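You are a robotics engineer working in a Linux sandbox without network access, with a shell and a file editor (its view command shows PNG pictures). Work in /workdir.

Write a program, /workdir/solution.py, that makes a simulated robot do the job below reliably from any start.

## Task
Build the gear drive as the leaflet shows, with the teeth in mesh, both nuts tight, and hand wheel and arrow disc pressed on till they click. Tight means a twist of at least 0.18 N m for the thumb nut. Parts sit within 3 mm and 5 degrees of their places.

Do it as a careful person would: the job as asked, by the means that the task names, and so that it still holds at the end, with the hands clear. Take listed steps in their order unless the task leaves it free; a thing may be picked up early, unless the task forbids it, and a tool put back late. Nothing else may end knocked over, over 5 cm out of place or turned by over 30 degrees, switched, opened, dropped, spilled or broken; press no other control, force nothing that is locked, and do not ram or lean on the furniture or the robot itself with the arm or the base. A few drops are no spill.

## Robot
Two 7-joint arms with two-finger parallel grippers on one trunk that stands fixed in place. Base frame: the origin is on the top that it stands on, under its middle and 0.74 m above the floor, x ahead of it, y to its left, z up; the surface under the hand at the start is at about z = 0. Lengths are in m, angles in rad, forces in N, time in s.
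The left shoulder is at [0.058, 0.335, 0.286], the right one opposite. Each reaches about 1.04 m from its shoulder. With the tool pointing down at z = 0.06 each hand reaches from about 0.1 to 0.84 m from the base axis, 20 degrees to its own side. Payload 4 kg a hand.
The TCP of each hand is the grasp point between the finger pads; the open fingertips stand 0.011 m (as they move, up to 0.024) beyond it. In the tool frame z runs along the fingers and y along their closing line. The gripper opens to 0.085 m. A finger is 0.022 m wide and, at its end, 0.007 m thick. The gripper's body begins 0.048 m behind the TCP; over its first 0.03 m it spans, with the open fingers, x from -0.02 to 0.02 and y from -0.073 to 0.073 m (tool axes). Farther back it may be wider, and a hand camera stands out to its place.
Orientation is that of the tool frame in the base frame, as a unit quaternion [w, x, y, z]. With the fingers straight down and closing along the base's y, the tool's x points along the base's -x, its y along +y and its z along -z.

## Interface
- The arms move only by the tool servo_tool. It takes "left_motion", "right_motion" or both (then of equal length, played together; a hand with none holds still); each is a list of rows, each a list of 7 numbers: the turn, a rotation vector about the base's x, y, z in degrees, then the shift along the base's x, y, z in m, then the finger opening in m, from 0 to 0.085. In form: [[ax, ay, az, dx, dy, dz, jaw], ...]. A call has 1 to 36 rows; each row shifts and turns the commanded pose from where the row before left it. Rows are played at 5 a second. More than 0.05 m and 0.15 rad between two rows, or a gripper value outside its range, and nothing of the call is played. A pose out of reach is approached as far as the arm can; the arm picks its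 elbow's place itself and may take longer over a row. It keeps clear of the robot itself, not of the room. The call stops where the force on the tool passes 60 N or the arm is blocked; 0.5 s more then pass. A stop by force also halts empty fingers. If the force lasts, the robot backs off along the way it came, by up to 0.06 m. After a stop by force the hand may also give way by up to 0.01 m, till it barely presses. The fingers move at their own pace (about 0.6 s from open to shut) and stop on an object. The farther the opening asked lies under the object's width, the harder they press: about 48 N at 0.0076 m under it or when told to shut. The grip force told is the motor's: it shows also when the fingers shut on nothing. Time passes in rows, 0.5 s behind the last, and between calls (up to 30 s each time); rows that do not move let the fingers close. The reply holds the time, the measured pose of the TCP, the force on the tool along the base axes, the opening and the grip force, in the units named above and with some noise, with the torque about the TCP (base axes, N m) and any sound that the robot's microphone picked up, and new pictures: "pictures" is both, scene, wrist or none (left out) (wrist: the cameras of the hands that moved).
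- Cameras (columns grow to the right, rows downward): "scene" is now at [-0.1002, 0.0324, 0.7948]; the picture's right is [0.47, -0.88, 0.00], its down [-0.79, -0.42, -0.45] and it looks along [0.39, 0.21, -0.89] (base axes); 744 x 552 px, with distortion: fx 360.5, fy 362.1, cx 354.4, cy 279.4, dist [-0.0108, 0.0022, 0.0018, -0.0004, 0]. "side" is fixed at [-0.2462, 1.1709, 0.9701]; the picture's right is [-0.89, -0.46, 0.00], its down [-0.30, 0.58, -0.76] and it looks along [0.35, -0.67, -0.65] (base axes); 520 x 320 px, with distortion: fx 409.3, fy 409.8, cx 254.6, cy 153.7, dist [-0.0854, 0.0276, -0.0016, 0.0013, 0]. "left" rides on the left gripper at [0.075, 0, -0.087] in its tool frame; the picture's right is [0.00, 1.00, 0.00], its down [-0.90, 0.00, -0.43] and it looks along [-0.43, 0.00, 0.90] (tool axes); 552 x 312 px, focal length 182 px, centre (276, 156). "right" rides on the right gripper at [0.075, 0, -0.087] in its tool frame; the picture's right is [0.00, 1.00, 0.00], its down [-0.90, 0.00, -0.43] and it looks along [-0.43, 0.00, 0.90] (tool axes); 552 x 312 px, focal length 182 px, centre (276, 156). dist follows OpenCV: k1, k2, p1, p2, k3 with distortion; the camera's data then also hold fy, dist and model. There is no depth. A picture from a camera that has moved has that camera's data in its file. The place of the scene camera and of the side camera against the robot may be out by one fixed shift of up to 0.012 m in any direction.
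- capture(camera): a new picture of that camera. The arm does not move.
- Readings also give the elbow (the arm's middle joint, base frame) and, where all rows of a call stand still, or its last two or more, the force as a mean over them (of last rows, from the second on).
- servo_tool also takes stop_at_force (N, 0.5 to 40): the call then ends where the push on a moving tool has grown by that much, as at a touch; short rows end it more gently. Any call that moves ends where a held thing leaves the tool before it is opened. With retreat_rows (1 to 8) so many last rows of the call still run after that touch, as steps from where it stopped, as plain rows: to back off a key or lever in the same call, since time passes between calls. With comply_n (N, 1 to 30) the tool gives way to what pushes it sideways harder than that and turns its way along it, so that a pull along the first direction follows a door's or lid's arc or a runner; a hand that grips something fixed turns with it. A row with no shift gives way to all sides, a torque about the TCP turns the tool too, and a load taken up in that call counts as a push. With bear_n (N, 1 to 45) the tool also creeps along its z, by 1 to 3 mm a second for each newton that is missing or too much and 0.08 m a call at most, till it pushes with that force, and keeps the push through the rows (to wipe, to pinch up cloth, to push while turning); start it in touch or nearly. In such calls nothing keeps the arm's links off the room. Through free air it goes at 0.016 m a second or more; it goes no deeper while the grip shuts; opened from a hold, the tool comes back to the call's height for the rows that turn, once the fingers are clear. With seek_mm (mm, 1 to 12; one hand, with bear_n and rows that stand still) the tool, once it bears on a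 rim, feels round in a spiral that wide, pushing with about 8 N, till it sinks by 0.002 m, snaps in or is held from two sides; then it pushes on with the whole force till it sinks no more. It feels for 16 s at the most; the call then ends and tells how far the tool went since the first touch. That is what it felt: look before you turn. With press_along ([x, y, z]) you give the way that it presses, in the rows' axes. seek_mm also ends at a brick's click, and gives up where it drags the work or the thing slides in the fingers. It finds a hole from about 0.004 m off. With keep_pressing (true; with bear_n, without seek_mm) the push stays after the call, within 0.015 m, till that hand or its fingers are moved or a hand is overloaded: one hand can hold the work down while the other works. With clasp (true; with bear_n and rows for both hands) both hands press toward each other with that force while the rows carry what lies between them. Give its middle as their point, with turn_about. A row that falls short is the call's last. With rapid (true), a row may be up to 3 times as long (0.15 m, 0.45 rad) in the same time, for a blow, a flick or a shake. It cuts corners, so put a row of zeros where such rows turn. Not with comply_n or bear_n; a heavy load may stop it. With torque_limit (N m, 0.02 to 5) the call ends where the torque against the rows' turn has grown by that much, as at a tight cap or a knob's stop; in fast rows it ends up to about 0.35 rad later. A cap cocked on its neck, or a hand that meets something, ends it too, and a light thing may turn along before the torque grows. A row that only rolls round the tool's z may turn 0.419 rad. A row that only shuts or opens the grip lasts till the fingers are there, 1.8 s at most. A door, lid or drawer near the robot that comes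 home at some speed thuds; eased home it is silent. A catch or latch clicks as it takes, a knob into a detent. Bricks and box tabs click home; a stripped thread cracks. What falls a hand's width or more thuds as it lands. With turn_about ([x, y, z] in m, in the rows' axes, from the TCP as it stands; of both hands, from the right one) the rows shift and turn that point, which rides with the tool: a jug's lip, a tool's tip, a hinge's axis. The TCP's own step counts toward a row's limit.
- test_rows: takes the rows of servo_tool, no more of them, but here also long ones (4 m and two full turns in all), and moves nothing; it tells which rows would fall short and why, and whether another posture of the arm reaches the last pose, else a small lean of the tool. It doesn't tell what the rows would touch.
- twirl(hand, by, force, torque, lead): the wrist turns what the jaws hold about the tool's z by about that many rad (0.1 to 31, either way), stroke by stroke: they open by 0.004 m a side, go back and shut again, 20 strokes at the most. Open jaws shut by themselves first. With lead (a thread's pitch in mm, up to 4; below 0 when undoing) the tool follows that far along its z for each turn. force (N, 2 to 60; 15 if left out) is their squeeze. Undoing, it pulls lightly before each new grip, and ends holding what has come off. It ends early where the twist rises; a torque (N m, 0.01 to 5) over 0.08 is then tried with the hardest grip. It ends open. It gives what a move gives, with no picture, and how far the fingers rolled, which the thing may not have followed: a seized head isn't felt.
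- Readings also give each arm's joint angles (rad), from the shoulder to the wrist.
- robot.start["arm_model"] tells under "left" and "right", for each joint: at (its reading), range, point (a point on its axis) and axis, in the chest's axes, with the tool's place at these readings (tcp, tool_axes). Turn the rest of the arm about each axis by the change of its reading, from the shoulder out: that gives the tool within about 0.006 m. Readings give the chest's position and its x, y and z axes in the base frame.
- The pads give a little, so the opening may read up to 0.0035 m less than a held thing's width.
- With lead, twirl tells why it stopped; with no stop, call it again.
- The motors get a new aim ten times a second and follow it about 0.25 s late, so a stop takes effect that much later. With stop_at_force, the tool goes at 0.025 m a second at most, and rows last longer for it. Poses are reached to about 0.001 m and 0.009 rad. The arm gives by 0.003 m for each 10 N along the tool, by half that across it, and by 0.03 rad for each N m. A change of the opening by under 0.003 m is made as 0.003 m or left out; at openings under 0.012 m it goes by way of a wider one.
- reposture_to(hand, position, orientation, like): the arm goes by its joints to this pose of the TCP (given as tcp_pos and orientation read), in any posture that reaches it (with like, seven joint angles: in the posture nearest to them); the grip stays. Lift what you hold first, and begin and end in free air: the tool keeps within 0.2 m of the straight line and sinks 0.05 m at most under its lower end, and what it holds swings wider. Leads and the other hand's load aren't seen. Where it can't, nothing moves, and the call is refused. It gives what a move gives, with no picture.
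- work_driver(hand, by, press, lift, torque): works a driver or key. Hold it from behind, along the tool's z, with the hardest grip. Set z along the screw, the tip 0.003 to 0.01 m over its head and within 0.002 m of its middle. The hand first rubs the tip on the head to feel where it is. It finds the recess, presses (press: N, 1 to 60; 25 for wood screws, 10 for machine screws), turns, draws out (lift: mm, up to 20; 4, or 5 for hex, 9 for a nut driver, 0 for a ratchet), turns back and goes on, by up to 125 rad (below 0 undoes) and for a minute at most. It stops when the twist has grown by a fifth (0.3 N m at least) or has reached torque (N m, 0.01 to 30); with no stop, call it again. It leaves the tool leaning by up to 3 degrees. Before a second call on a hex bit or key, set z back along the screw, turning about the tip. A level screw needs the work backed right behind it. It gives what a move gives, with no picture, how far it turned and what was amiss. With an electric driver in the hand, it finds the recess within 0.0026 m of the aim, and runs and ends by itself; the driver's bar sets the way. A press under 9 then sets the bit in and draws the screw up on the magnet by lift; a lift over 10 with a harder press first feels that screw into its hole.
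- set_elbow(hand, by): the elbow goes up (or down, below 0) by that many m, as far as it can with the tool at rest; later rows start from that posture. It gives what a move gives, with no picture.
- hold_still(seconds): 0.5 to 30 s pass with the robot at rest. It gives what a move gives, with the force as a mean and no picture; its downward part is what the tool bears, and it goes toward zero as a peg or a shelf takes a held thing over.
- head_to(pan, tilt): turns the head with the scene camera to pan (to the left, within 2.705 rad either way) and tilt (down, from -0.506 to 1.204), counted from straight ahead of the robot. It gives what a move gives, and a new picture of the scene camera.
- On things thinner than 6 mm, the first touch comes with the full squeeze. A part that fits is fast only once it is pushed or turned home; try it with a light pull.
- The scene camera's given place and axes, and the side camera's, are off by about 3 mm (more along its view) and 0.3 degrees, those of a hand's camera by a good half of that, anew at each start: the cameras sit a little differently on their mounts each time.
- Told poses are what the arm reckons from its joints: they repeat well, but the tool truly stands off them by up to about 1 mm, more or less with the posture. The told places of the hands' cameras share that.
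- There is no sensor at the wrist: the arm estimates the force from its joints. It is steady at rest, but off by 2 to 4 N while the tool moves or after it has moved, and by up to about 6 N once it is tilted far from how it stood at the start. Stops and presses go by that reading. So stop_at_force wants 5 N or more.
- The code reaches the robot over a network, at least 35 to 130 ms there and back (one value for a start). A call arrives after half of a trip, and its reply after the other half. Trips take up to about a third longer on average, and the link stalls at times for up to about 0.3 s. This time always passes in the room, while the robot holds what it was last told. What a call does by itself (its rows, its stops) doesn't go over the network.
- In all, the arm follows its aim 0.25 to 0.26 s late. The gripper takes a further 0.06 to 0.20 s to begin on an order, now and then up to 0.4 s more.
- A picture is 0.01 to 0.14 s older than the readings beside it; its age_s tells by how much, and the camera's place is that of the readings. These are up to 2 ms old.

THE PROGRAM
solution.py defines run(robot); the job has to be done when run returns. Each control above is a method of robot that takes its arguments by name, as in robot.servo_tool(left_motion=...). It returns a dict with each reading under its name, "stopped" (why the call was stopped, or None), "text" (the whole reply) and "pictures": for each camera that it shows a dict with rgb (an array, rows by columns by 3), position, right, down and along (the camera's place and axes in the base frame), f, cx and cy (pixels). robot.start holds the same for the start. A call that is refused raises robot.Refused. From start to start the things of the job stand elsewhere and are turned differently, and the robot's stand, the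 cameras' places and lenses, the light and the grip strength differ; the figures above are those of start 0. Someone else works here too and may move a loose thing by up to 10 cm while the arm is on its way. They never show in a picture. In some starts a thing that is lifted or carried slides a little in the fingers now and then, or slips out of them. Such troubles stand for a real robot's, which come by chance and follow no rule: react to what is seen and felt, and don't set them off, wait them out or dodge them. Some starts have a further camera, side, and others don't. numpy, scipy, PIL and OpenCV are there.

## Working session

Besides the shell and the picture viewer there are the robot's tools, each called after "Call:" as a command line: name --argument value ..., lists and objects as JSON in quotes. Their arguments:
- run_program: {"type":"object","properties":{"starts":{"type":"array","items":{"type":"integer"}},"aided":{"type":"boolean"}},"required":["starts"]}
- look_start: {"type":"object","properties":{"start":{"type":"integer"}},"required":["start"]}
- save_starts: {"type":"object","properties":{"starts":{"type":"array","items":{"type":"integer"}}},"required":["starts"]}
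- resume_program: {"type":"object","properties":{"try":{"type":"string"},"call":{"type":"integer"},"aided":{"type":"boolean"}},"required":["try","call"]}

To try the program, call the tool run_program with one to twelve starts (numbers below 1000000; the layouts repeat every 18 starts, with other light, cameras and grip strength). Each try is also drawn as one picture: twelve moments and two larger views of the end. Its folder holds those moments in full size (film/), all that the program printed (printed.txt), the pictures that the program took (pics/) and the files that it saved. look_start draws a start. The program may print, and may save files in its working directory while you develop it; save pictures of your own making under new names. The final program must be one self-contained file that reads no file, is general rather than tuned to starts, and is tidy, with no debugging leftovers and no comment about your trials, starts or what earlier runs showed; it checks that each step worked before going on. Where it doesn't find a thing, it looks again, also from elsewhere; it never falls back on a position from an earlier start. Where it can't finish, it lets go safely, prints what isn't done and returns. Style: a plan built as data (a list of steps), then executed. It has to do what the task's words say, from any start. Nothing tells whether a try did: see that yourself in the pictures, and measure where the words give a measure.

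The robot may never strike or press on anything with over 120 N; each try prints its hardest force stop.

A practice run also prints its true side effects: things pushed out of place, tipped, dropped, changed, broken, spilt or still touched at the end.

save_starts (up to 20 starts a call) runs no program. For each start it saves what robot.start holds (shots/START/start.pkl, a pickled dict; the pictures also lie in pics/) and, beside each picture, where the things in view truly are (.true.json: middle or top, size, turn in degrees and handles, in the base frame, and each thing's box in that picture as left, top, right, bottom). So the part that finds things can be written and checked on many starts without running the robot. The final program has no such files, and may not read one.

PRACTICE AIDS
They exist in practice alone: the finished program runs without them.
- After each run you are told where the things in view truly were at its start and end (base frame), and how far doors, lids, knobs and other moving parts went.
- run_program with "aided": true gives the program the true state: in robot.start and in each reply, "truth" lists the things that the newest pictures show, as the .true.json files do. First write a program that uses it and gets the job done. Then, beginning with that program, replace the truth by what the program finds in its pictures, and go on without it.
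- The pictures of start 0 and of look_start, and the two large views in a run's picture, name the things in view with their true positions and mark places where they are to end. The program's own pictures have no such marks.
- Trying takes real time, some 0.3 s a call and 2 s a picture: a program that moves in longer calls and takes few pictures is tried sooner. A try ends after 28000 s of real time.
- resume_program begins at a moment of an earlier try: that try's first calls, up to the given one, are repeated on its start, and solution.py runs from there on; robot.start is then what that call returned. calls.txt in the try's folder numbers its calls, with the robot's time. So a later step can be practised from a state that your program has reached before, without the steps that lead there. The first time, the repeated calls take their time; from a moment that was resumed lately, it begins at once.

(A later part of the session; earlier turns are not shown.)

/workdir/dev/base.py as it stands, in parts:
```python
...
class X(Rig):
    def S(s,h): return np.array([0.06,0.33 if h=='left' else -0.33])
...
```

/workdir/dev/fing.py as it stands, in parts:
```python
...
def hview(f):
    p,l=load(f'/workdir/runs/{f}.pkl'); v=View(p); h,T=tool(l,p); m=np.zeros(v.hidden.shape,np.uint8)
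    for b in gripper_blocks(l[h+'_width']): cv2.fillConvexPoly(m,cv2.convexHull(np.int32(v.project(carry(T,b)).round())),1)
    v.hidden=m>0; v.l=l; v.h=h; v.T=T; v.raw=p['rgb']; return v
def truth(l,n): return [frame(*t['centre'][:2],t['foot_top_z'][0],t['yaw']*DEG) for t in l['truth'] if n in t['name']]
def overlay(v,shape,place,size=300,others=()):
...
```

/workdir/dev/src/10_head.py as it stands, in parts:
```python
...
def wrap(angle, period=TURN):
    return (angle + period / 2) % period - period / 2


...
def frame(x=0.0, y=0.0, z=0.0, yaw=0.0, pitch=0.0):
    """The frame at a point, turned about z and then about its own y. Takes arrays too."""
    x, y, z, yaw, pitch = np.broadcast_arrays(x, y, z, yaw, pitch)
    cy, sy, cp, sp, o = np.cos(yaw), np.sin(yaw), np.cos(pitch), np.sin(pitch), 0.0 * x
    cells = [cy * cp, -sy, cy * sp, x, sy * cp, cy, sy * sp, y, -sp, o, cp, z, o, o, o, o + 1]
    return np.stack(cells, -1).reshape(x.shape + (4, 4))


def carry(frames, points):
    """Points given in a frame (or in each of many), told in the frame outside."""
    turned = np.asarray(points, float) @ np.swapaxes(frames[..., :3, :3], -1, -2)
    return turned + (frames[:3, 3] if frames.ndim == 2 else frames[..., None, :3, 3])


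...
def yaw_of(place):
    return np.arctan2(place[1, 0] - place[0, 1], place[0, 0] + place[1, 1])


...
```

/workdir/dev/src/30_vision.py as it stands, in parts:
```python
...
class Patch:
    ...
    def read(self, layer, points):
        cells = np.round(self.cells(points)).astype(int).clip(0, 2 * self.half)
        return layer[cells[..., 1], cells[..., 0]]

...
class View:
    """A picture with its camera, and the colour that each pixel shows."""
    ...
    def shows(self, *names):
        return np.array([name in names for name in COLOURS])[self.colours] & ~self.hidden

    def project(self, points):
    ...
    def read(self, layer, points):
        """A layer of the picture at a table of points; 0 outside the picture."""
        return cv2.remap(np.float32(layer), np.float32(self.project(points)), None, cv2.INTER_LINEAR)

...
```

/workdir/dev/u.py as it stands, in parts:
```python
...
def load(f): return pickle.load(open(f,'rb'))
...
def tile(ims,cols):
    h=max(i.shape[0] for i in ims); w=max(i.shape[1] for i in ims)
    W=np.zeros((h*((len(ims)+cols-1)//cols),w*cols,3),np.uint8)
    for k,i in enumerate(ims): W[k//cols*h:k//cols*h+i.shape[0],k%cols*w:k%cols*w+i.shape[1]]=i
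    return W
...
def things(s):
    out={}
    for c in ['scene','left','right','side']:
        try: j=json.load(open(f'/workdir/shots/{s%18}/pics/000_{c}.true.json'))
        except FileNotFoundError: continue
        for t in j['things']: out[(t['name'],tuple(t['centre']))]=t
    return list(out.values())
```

View /workdir/tmp/m.png

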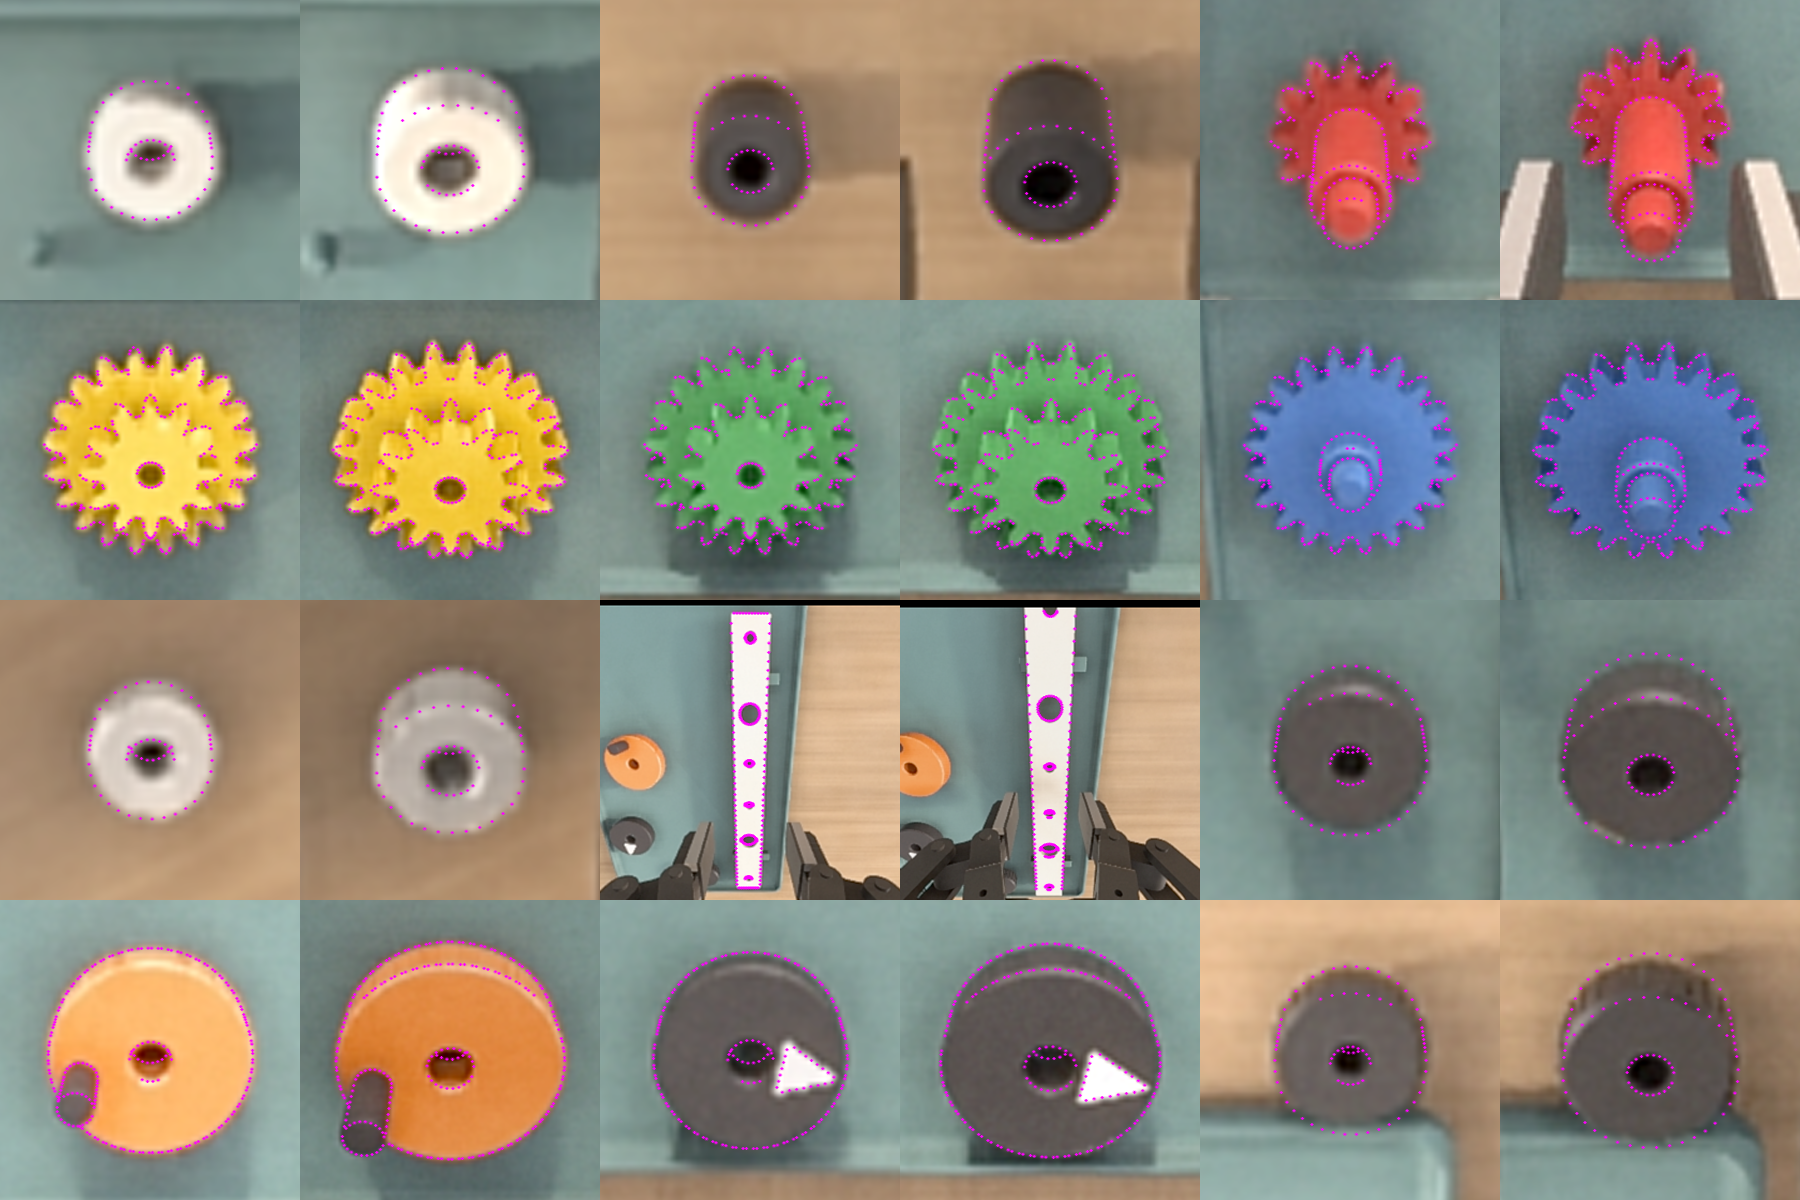

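View /workdir/tmp/m2.png

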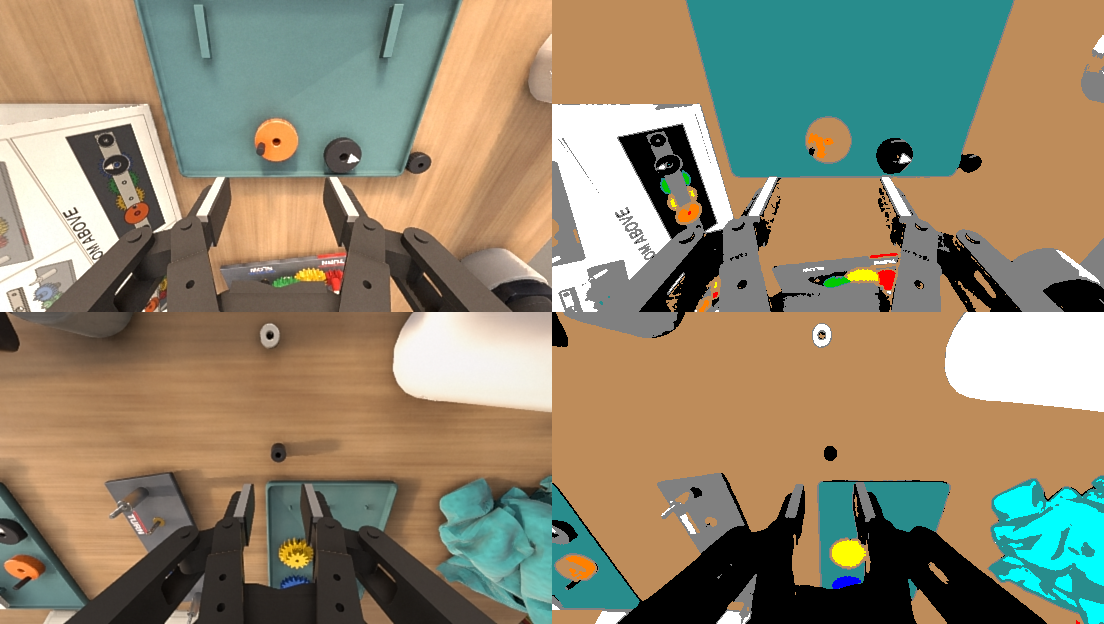

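```bash
cd /workdir && cat > tmp/b.py <<'E'
import sys,time,glob; sys.path.insert(0,'dev')
from u import load,tile
for f in ['src/10_head','src/30_vision','fing']: exec(open(f'dev/{f}.py').read())
np.set_printoptions(precision=2,suppress=True,linewidth=200)
ims=[]
ALL=[SHORT,TALL,RED,YELLOW,GREEN,BLUE,BAR,NUT,WHEEL,DISC]
fs=[f'004_start1/p0{i}' for i in (5,6,7)]+[f'006_start14/s0{i}{k}' for i in range(6) for k in('held','done')]+['007_start14/s00held','007_start14/s00done','007_start14/s01held','007_start14/s01done','007_start14/nutheld','008_start14/wheelheld','008_start14/discheld','008_start14/nutheld']
for f in fs:
    v=hview(f); t=truth(v.l,'bed')[0]
    oth=[(S,p) for S in ALL for p in truth(v.l,S.name)]
    p,q=fit(BED,[v],t,UPRIGHT,oth); p3,q3=fit(BED,[v],p,ANYHOW,oth)
    print(f'{f:24s}',v.h[0],f'{yaw_of(v.T@np.diag([-1,1,-1,1]))/DEG:5.0f} z{v.eye[2]:.2f}',(p-t)[:3,3]@v.T[:3,:3]*1e3,f'{wrap(yaw_of(p)-yaw_of(t))/DEG:.2f} q{q:.2f}',(p3-t)[:3,3]@v.T[:3,:3]*1e3,(p3[:3,2]@v.T[:3,:3])[:2]/DEG,f'{q3:.2f}')
    if f[-3:] in('p05','p06') or f[-7:] in ('s00held','s00done') and '006' in f or 's04held' in f or 'discheld' in f: ims.append(overlay(v,BED,p,640,oth))
cv2.imwrite('tmp/m.png',tile(ims,3))
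E
python tmp/b.py
```

```text
004_start1/p05           l     0 z0.20 [ 1.23 -1.62  0.19] 0.20 q0.55 [ 1.16 -1.72 -0.05] [25.36 -0.25] 0.57
004_start1/p06           l     0 z0.18 [ 0.96 -1.34 -0.42] 0.14 q0.53 [ 0.8  -1.37 -0.51] [ 1.   -0.27] 0.54
004_start1/p07           l    -0 z0.17 [ 0.88 -0.97 -0.65] 0.22 q0.57 [ 0.66 -0.96 -0.44] [-19.26   0.23] 0.57
006_start14/s00held      r     9 z0.17 [-0.33  2.27  2.37] -0.37 q0.61 [-0.81  2.15  3.37] [0.39 0.4 ] 0.59
006_start14/s00done      r     9 z0.22 [-0.7   2.27  2.56] -0.21 q0.54 [-1.19  2.37  4.05] [ 1.38 -0.67] 0.57
006_start14/s01held      r     9 z0.17 [-0.2   2.25  2.72] -0.30 q0.60 [-0.37  2.06  3.68] [0.67 0.41] 0.60
006_start14/s01done      r     9 z0.22 [-0.92  2.19  3.1 ] -0.30 q0.51 [-1.05  2.48  3.97] [ 0.6  -0.93] 0.53
006_start14/s02held      l     9 z0.17 [0.71 0.83 1.17] -0.52 q0.62 [0.87 0.87 1.55] [0.14 0.06] 0.61
006_start14/s02done      l     9 z0.22 [ 1.06  1.01 -1.42] -0.21 q0.55 [0.5  1.11 0.45] [ 0.75 -0.17] 0.57
006_start14/s03held      l     9 z0.17 [ 1.21  1.29 -1.85] -0.31 q0.60 [ 1.22  1.31 -1.64] [-0.09  0.23] 0.59
006_start14/s03done      l     9 z0.21 [ 1.32  1.12 -1.29] -0.30 q0.54 [ 1.33  1.43 -1.16] [ 0.19 -0.86] 0.57
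006_start14/s04held      l     9 z0.17 [-3.36  0.95  1.83] -0.26 q0.63 [-3.92  1.01  1.94] [-0.09 -0.06] 0.64
006_start14/s04done      l     9 z0.22 [-3.45  0.76  3.41] -0.27 q0.61 [-3.63  0.8   3.77] [ 0.3  -0.69] 0.62
006_start14/s05held      l     9 z0.16 [-2.17  1.    1.65] -0.21 q0.59 [-2.49  1.    1.64] [-0.43 -0.08] 0.59
006_start14/s05done      l    30 z0.23 [-2.46  0.59  3.71] -0.23 q0.63 [-1.5   1.24  3.01] [ 1.22 -0.91] 0.66
007_start14/s00held      r     9 z0.17 [-0.07  2.39  3.25] -0.02 q0.50 [0.04 2.59 4.13] [ 0.53 -0.2 ] 0.60
007_start14/s00done      r     9 z0.22 [-0.63  2.24  2.69] -0.30 q0.54 [-0.55  2.75  4.02] [ 1.16 -0.59] 0.59
007_start14/s01held      r  -171 z0.18 [0.38 1.73 5.21] -0.83 q0.63 [0.44 1.63 4.2 ] [0.79 1.09] 0.72
007_start14/s01done      r  -171 z0.22 [0.42 1.56 3.99] -0.25 q0.67 [1.77 1.78 5.57] [1.62 0.3 ] 0.68
007_start14/nutheld      l   130 z0.18 [-0.55  2.14 -0.57] -0.23 q0.69 [-0.32  2.2  -0.51] [-0.85 -0.42] 0.71
008_start14/wheelheld    l     9 z0.18 [1.06 0.99 2.41] -0.35 q0.70 [1.11 1.03 2.36] [ 0.2 -3. ] 0.75
008_start14/discheld     l     9 z0.18 [2.07 1.44 0.81] 0.08 q0.66 [2.38 1.34 1.08] [ 2.05 -5.06] 0.81
008_start14/nutheld      l  -160 z0.18 [-0.73  1.43  2.99] -0.29 q0.80 [0.55 1.65 1.77] [-1.23  2.92] 0.84
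```

View /workdir/tmp/m.png

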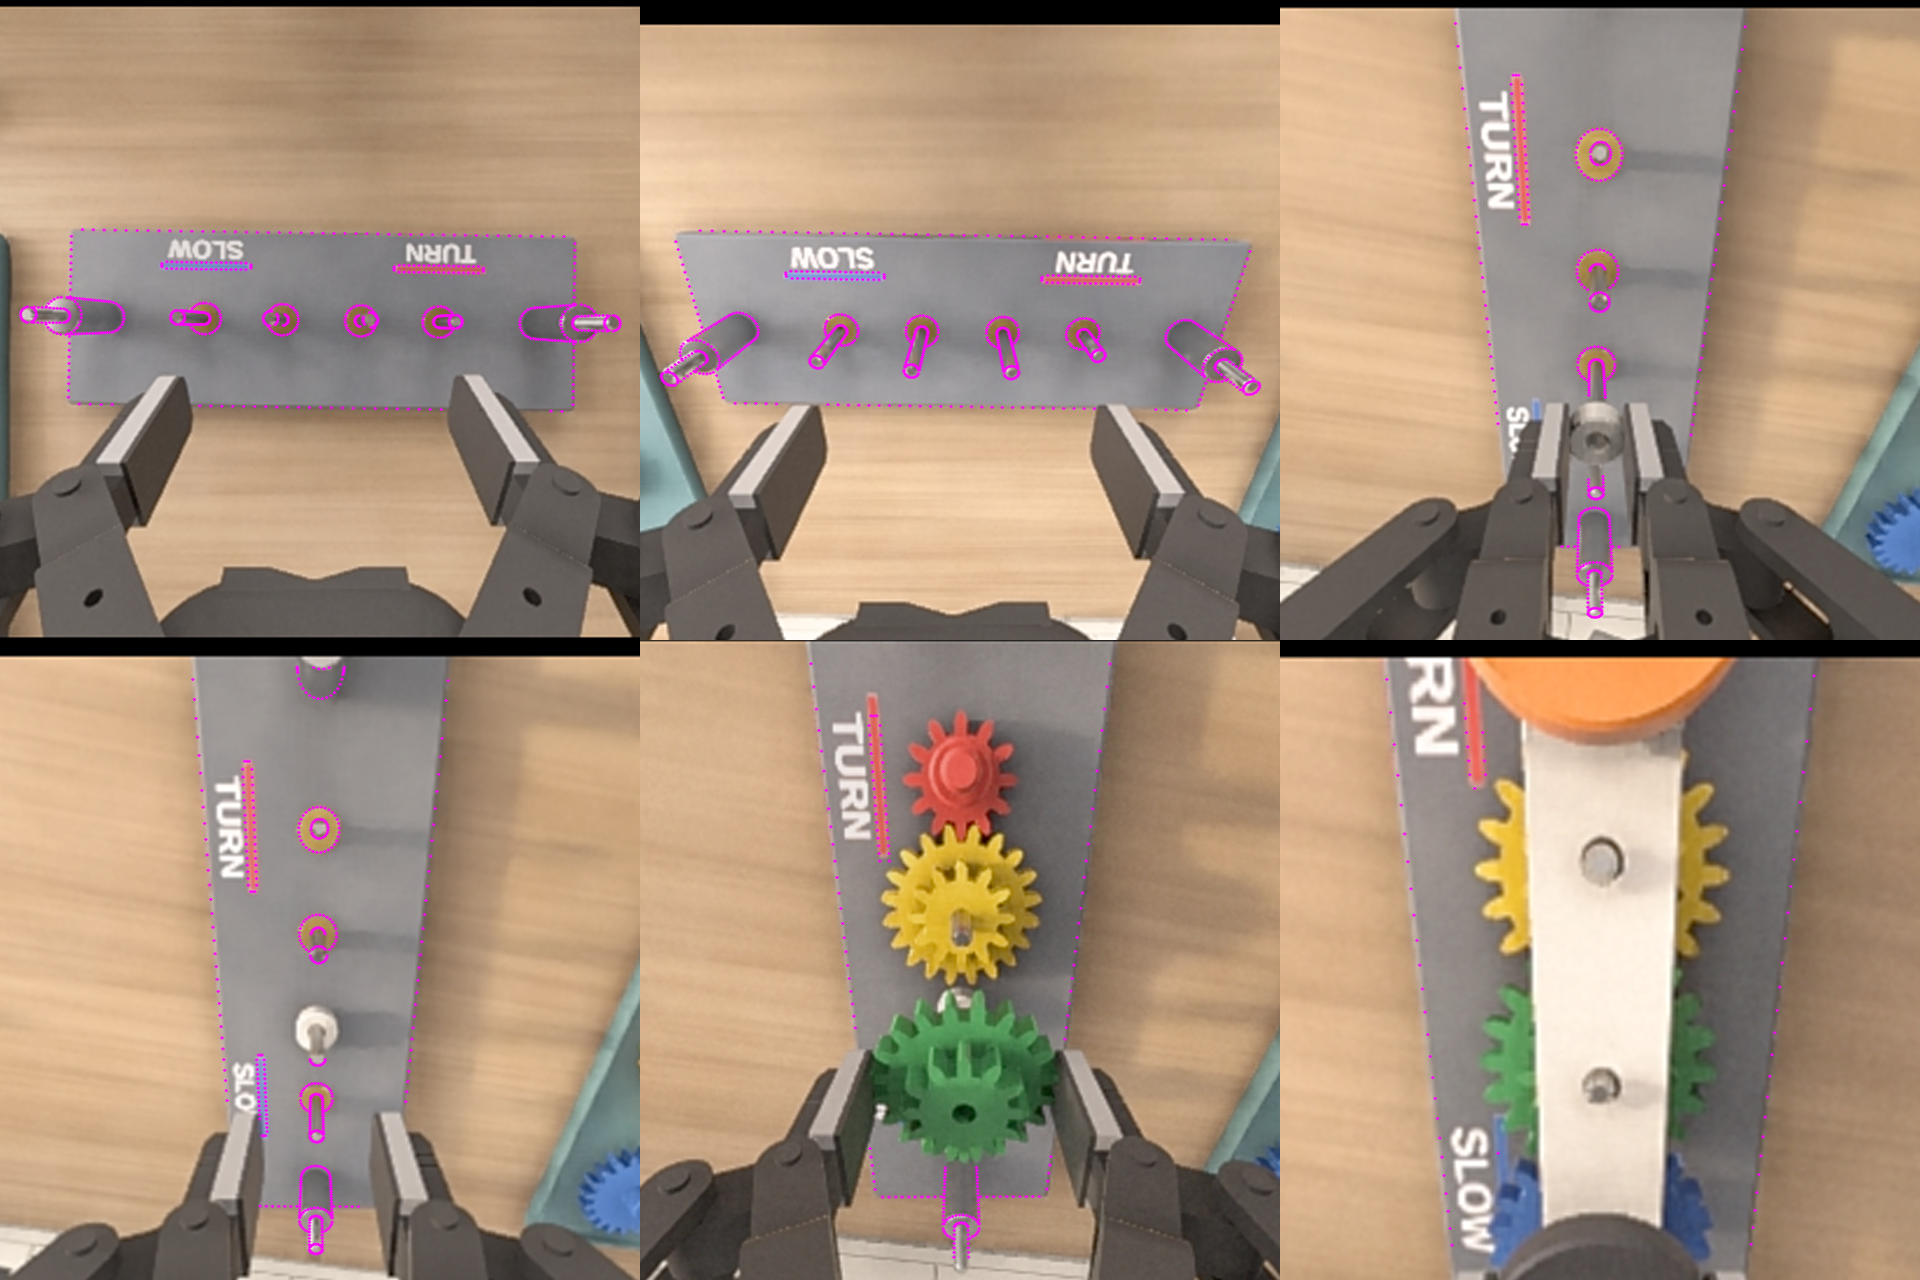

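```bash
cd /workdir && cat > tmp/c.py <<'E'
import sys,time,glob; sys.path.insert(0,'dev')
from u import load,tile,things
for f in ['src/10_head','src/30_vision','fing']: exec(open(f'dev/{f}.py').read())
np.set_printoptions(precision=2,suppress=True,linewidth=200)
D={}
def add(v,raw,T):
    for name,curve in CUR.items():
        l=curve(np.float32(raw)); tone=np.dstack([l[...,0]-l[...,1],l[...,2]-l[...,1],l.mean(2)])
        tone-=np.median(tone[v.shows('wood')],0)
        for n,P in T:
            q=v.project(P)
            if (q<3).any() or (q>np.array(raw.shape[1::-1])-4).any() or v.read(v.hidden,P[None]).any(): continue
            D.setdefault((name,n),[]).append(np.median(v.read(tone,P[None])[0],0))
        w=tone[v.shows('wood')&(np.arange(raw.shape[0])<170)[:,None]] if raw.shape[0]<400 else []
        if len(w): D.setdefault((name,'wood'),[]).extend(w[::200])
CUR=dict(log=lambda x:np.log(x+10),sh=lambda x:np.log(np.arctanh((x+10)/270)))
ring=lambda r,z:np.array([(r*np.cos(a),r*np.sin(a),z) for a in np.arange(12)*TURN/12])*MM
K={'short':ring(6,10),'tall':ring(6,20),'nut':ring(8,15),'wheel':ring(12,12),'disc':ring(13,12),'red':ring(10,9),'yellow':ring(8,19),'green':ring(8,19),'blue':ring(15,9),'bed':np.array([(x,y,10) for x in(-100,0,100) for y in(-35,35)])*MM,'bar':np.array([(x,0,6) for x in(-85,-40,0,40,85)])*MM}
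for s in range(18):
    p=load(f'shots/{s}/start.pkl')['pictures']['scene']; v=View(p)
    add(v,p['rgb'],[(k,carry(frame(*t['centre'][:2],t['foot_top_z'][0],t['yaw']*DEG),P)) for t in things(s) for k,P in K.items() if k in t['name'] and not (k in('short','tall') and t['centre'][1]>0.45)])
for f in glob.glob('runs/00[678]*/s*look.pkl')+glob.glob('runs/00[678]*/s*near.pkl')+glob.glob('runs/004*/*.pkl'):
    v=hview(f[5:-4]); add(v,v.raw,[(k,carry(t,P)) for k,P in K.items() for t in truth(v.l,k)])
for k in sorted(D):
    a=np.array(D[k]); print(k,len(a),*np.percentile(a,[3,50,97] if k[1]!='wood' else [0.5,50,99.5],axis=0).T)
E
python tmp/c.py
```

```text
('log', 'bar') 24 [-0.22 -0.18 -0.14] [0.15 0.23 0.27] [0.38 0.63 0.77]
('log', 'bed') 21 [-0.24 -0.23 -0.14] [0.22 0.3  0.32] [-0.28 -0.13 -0.07]
('log', 'blue') 29 [-0.75 -0.7  -0.56] [0.75 0.84 0.87] [-0.44 -0.26 -0.06]
('log', 'disc') 29 [-0.24 -0.18 -0.14] [0.23 0.28 0.3 ] [-0.95 -0.69 -0.24]
('log', 'green') 30 [-1.02 -0.96 -0.56] [-0.38 -0.31 -0.02] [-0.71 -0.37  0.16]
('log', 'nut') 51 [-0.31 -0.16 -0.04] [0.07 0.26 0.29] [-1.02 -0.78 -0.11]
('log', 'red') 28 [0.13 0.87 1.02] [-0.01  0.16  0.26] [-0.89 -0.58 -0.35]
('log', 'short') 38 [-0.23 -0.17  0.  ] [0.01 0.2  0.25] [-0.35  0.28  0.59]
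('log', 'tall') 19 [-0.22 -0.09  0.06] [-0.04  0.18  0.28] [-0.94 -0.75 -0.31]
('log', 'wheel') 29 [0.15 0.43 0.49] [-0.8  -0.61 -0.21] [-0.28 -0.08  0.18]
('log', 'wood') 10273 [-0.1   0.    0.05] [-0.08 -0.    0.14] [-0.8   0.    0.39]
('log', 'yellow') 31 [-0.2  -0.01  0.04] [-1.47 -1.15 -0.18] [-0.37 -0.11  0.42]
('sh', 'bar') 24 [-0.28 -0.2   0.06] [0.01 0.2  0.27] [0.7  0.96 1.26]
('sh', 'bed') 21 [-0.33 -0.28 -0.17] [0.25 0.35 0.38] [-0.33 -0.17 -0.08]
('sh', 'blue') 29 [-0.83 -0.8  -0.65] [0.89 0.98 1.04] [-0.47 -0.28 -0.05]
('sh', 'disc') 29 [-0.31 -0.25 -0.2 ] [0.25 0.32 0.35] [-1.09 -0.78 -0.25]
('sh', 'green') 30 [-1.19 -1.11 -0.71] [-0.45 -0.32 -0.09] [-0.76 -0.42  0.24]
('sh', 'nut') 51 [-0.37 -0.23 -0.07] [0.1  0.29 0.35] [-1.12 -0.85 -0.11]
('sh', 'red') 28 [0.1  0.92 1.15] [0.06 0.2  0.29] [-0.98 -0.63 -0.35]
('sh', 'short') 38 [-0.27 -0.17 -0.02] [0.02 0.19 0.26] [-0.39  0.34  0.91]
('sh', 'tall') 19 [-0.3  -0.14  0.04] [-0.02  0.23  0.32] [-1.02 -0.82 -0.35]
('sh', 'wheel') 29 [0.48 0.69 1.02] [-0.84 -0.62 -0.25] [-0.24 -0.02  0.37]
('sh', 'wood') 10273 [-0.17 -0.    0.32] [-0.11 -0.    0.18] [-0.88  0.    0.53]
('sh', 'yellow') 31 [-0.06  0.05  0.31] [-1.57 -1.23 -0.24] [-0.37 -0.04  0.79]
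```

```bash
cd /workdir && grep -h -o "stopped[^=]*\|[a-z ]*force on the tool[^{]*\|the call[^{]*" runs/00[678]*/printed.txt | sort | uniq -c | head; grep -h "insert\|turn \|tight\|bear25\|lift " runs/008_start14/printed.txt | cut -c1-260 | sed -n '1,8p;30,50p'; grep -h "insert" runs/006_start14/printed.txt | cut -c1-260 | head -3; grep -h -i "reach" runs/005_start11/printed.txt | cut -c1-500 | sort | uniq | head -8
```

```text
      1 stopped in row 10 (left hand): the force on the tool changed by as much as was asked; the  
      1 stopped in row 10 (left hand): the force on the tool changed by as much as was asked; the commanded pose now lies on the row's line, as far along as the tool got
      1 stopped in row 10 (left hand): the force on the tool changed by as much as was asked; the commanded pose now lies on the row's line, as far along as the tool got {'stopped in row 10 (left hand)': "the force on the tool changed by as much as was asked; the commanded pose now lies on the row's line, as far along as the tool got"}
      1 stopped in row 11 (left hand): the force on the tool changed by as much as was asked; the commanded pose now lies on the row's line, as far along as the tool got
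      1 stopped in row 11 (left hand): the force on the tool changed by as much as was asked; the commanded pose now lies on the row's line, as far along as the tool got {'stopped in row 11 (left hand)': "the force on the tool changed by as much as was asked; the commanded pose now lies on the row's line, as far along as the tool got"}
      1 stopped in row 12 (right hand): the force on the tool changed by as much as was asked; the commanded pose now lies on the row's line, as far along as the tool got
      1 stopped in row 12 (right hand): the force on the tool changed by as much as was asked; the commanded pose now lies on the row's line, as far along as the tool got {'stopped in row 12 (right hand)': "the force on the tool changed by as much as was asked; the commanded pose now lies on the row's line, as far along as the tool got"}
      1 stopped in row 13 (right hand): the force on the tool changed by as much as was asked; the commanded pose now lies on the row's line, as far along as the tool got
      1 stopped in row 13 (right hand): the force on the tool changed by as much as was asked; the commanded pose now lies on the row's line, as far along as the tool got {'stopped in row 13 (right hand)': "the force on the tool changed by as much as was asked; the commanded pose now lies on the row's line, as far along as the tool got"}
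      1 stopped in row 15 (right hand): the force on the tool changed by as much as was asked; the commanded pose now lies on the row's line, as far along as the tool got
lift       t=499.3 p=[ 362.5 -244.4  119.8] yaw=89.9 z=[-0.007 -0.001] F=[3.0, 1.0, 0.0] T=[0.15, 0.33, -0.01] w=0.0472 g=38.0  
bear25     t=512.8 p=[266.8   2.   73.9] yaw=8.9 z=[0.004 0.006] F=[2.0, 5.6, 24.0] T=[0.12, 0.38, 0.01] w=0.0472 g=37.4  {'heard': 'snap'}
lift       t=531.2 p=[ 285.8 -225.5  120.2] yaw=90.0 z=[-0.006  0.   ] F=[1.0, 0.8, -1.3] T=[0.16, 0.06, -0.07] w=0.0413 g=41.8  
bear25     t=544.6 p=[386.4  21.1  76.6] yaw=8.9 z=[ 0.004 -0.006] F=[0.2, 4.2, 23.6] T=[0.16, 0.31, 0.01] w=0.0413 g=42.2  
lift       t=562.9 p=[ 189.5 -213.5  119.4] yaw=-0.2 z=[0.002 0.002] F=[1.3, 1.5, -1.1] T=[0.04, 0.19, -0.03] w=0.0257 g=46.9  
turn       t=577.4 p=[217.1  -5.4  87.4] yaw=-30.3 z=[-0.005 -0.003] F=[0.0, 0.9, 3.6] T=[0.6, 0.34, 0.01] w=0.0257 g=46.6  
lift       t=578.8 p=[217.2  -5.5  87.5] yaw=-30.4 z=[-0.005 -0.003] F=[2.4, -0.4, 0.7] T=[0.27, 0.35, 0.05] w=0.0363 g=0.0  
lift       t=583.3 p=[218.2  -6.7  86.5] yaw=-159.7 z=[ 0.003 -0.008] F=[3.0, -0.7, 1.6] T=[-0.1, 0.14, -0.1] w=0.0277 g=41.9  
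turn       t=662.3 p=[216.8  -4.7  77.8] yaw=-29.4 z=[0. 0.] F=[-2.6, 3.9, -0.6] T=[0.21, 0.28, 0.02] w=0.0257 g=28.5  
lift       t=664.1 p=[217.1  -4.8  77.8] yaw=-29.7 z=[0.001 0.002] F=[0.9, 1.3, -2.0] T=[0.03, 0.09, -0.01] w=0.0355 g=0.1  
lift       t=669.9 p=[218.1  -4.4  77.7] yaw=-159.4 z=[-0.002  0.002] F=[1.7, -0.3, 0.3] T=[0.37, 0.19, 0.0] w=0.0257 g=28.3  
turn       t=673.4 p=[216.7  -4.8  76.9] yaw=-30.0 z=[ 0.001 -0.002] F=[-7.6, 3.3, 0.7] T=[0.18, 0.07, 0.09] w=0.0257 g=28.7  
lift       t=676.2 p=[215.6  -5.8  76.8] yaw=-29.7 z=[0. 0.] F=[1.8, 1.0, 0.6] T=[0.14, 0.29, -0.13] w=0.0355 g=0.1  
lift       t=681.4 p=[217.2  -5.1  76.9] yaw=-159.7 z=[0.002 0.002] F=[2.4, 4.7, 0.7] T=[-0.1, 0.25, 0.0] w=0.0261 g=28.6  
turn       t=684.9 p=[217.4  -5.   76.1] yaw=-30.0 z=[ 0.001 -0.002] F=[1.1, 3.9, -0.2] T=[0.16, 0.38, 0.03] w=0.0261 g=28.1  
lift       t=685.9 p=[218.   -5.3  75.7] yaw=-29.8 z=[ 0.003 -0.003] F=[3.3, 0.6, -1.1] T=[0.04, 0.5, -0.03] w=0.0359 g=0.2  
lift       t=691.1 p=[217.1  -5.4  75.6] yaw=-160.0 z=[-0.004  0.001] F=[0.4, 0.7, -0.2] T=[0.17, 0.01, 0.11] w=0.0261 g=28.1  
turn       t=693.9 p=[217.2  -5.5  75.4] yaw=41.0 z=[0.004 0.001] F=[3.3, 2.2, -1.7] T=[0.02, 0.5, -0.15] w=0.0257 g=27.4 stopped in row 8 (left hand): the torque grew by the amount asked; the commanded pose is n 
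tight      t=696.0 p=[217.2  -5.5  75.4] yaw=40.1 z=[0.004 0.001] F=[2.1, 0.9, -1.3] T=[-0.25, 0.18, 0.4] w=0.0257 g=46.4  
tight      t=696.8 p=[217.2  -5.4  75.4] yaw=38.1 z=[0.004 0.001] F=[1.7, 0.2, -0.7] T=[-0.13, 0.16, 0.35] w=0.0257 g=46.8  
tight      t=697.6 p=[217.2  -5.4  75.4] yaw=36.0 z=[0.002 0.001] F=[1.5, 0.9, 0.5] T=[0.29, 0.32, 0.35] w=0.0257 g=46.7  
tight      t=698.4 p=[217.2  -5.4  75.4] yaw=34.2 z=[ 0.002 -0.001] F=[1.0, 1.7, 1.9] T=[0.07, 0.21, 0.36] w=0.0257 g=46.6  
tight      t=699.2 p=[217.2  -5.3  75.3] yaw=32.3 z=[ 0.003 -0.003] F=[1.5, -0.1, 0.0] T=[0.23, 0.19, 0.49] w=0.0257 g=47.0  
tight      t=700.0 p=[217.3  -5.3  75.3] yaw=30.3 z=[ 0.003 -0.003] F=[1.5, 0.9, -0.5] T=[-0.18, 0.19, 0.5] w=0.0257 g=46.1  
tight      t=700.8 p=[217.3  -5.3  75.3] yaw=28.2 z=[ 0.003 -0.003] F=[1.8, -0.3, -0.5] T=[0.13, 0.22, 0.4] w=0.0257 g=46.8  
tight      t=701.6 p=[217.4  -5.2  75.3] yaw=26.2 z=[ 0.001 -0.004] F=[2.8, 2.2, 1.5] T=[0.07, 0.54, 0.37] w=0.0261 g=47.3  
tight      t=702.4 p=[217.6  -5.1  75.2] yaw=24.2 z=[ 0.001 -0.004] F=[1.1, 1.3, 0.4] T=[-0.15, -0.03, 0.34] w=0.0261 g=47.1  
tight      t=703.1 p=[217.2  -5.3  75.2] yaw=22.0 z=[ 0.002 -0.002] F=[2.1, 0.1, -0.4] T=[0.32, 0.2, 0.29] w=0.0261 g=47.8  
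tight      t=703.9 p=[216.9  -5.4  75.2] yaw=20.0 z=[ 0.002 -0.002] F=[0.4, 0.3, -0.2] T=[0.18, 0.12, 0.29] w=0.0261 g=47.3  
insert     t=54.4 p=[344.9  15.2  39.3] yaw=9.2 z=[-0.002 -0.004] F=[-2.0, 0.6, -0.1] T=[0.06, 0.05, 0.13] w=0.0179 g=31.2 stopped in row 13 (right hand): the force on the tool changed by as much as was asked; the commanded pose now lies on the row's line, as 
insert     t=73.8 p=[385.2  21.8  40.3] yaw=9.2 z=[-0.002 -0.006] F=[1.4, 0.1, 1.7] T=[0.03, 0.31, 0.16] w=0.0175 g=33.3 stopped in row 12 (right hand): the force on the tool changed by as much as was asked; the commanded pose now lies on the row's line, as fa
insert     t=108.0 p=[266.4   2.3  53.7] yaw=8.8 z=[0.002 0.004] F=[1.3, 2.7, 0.4] T=[-0.05, 0.2, 0.06] w=0.0148 g=39.3 stopped in row 10 (left hand): the force on the tool changed by as much as was asked; the commanded pose now lies on the row's line, as far 
  test {'stopped': None, 'text': 'every row is in reach', 'every row is in reach': ''} 0.08253669738769531
  test {'stopped': None, 'text': 'every row is in reach', 'every row is in reach': ''} 0.09119939804077148
  test {'stopped': None, 'text': 'every row is in reach', 'every row is in reach': ''} 0.0934603214263916
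  test {'stopped': None, 'text': 'every row is in reach', 'every row is in reach': ''} 0.09351515769958496
  test {'stopped': None, 'text': 'every row is in reach', 'every row is in reach': ''} 0.09380674362182617
  test {'stopped': None, 'text': 'every row is in reach', 'every row is in reach': ''} 0.09682798385620117
  test {'stopped': None, 'text': 'every row is in reach', 'every row is in reach': ''} 0.09728837013244629
  test {'stopped': None, 'text': 'every row is in reach', 'every row is in reach': ''} 0.1008608341217041
```

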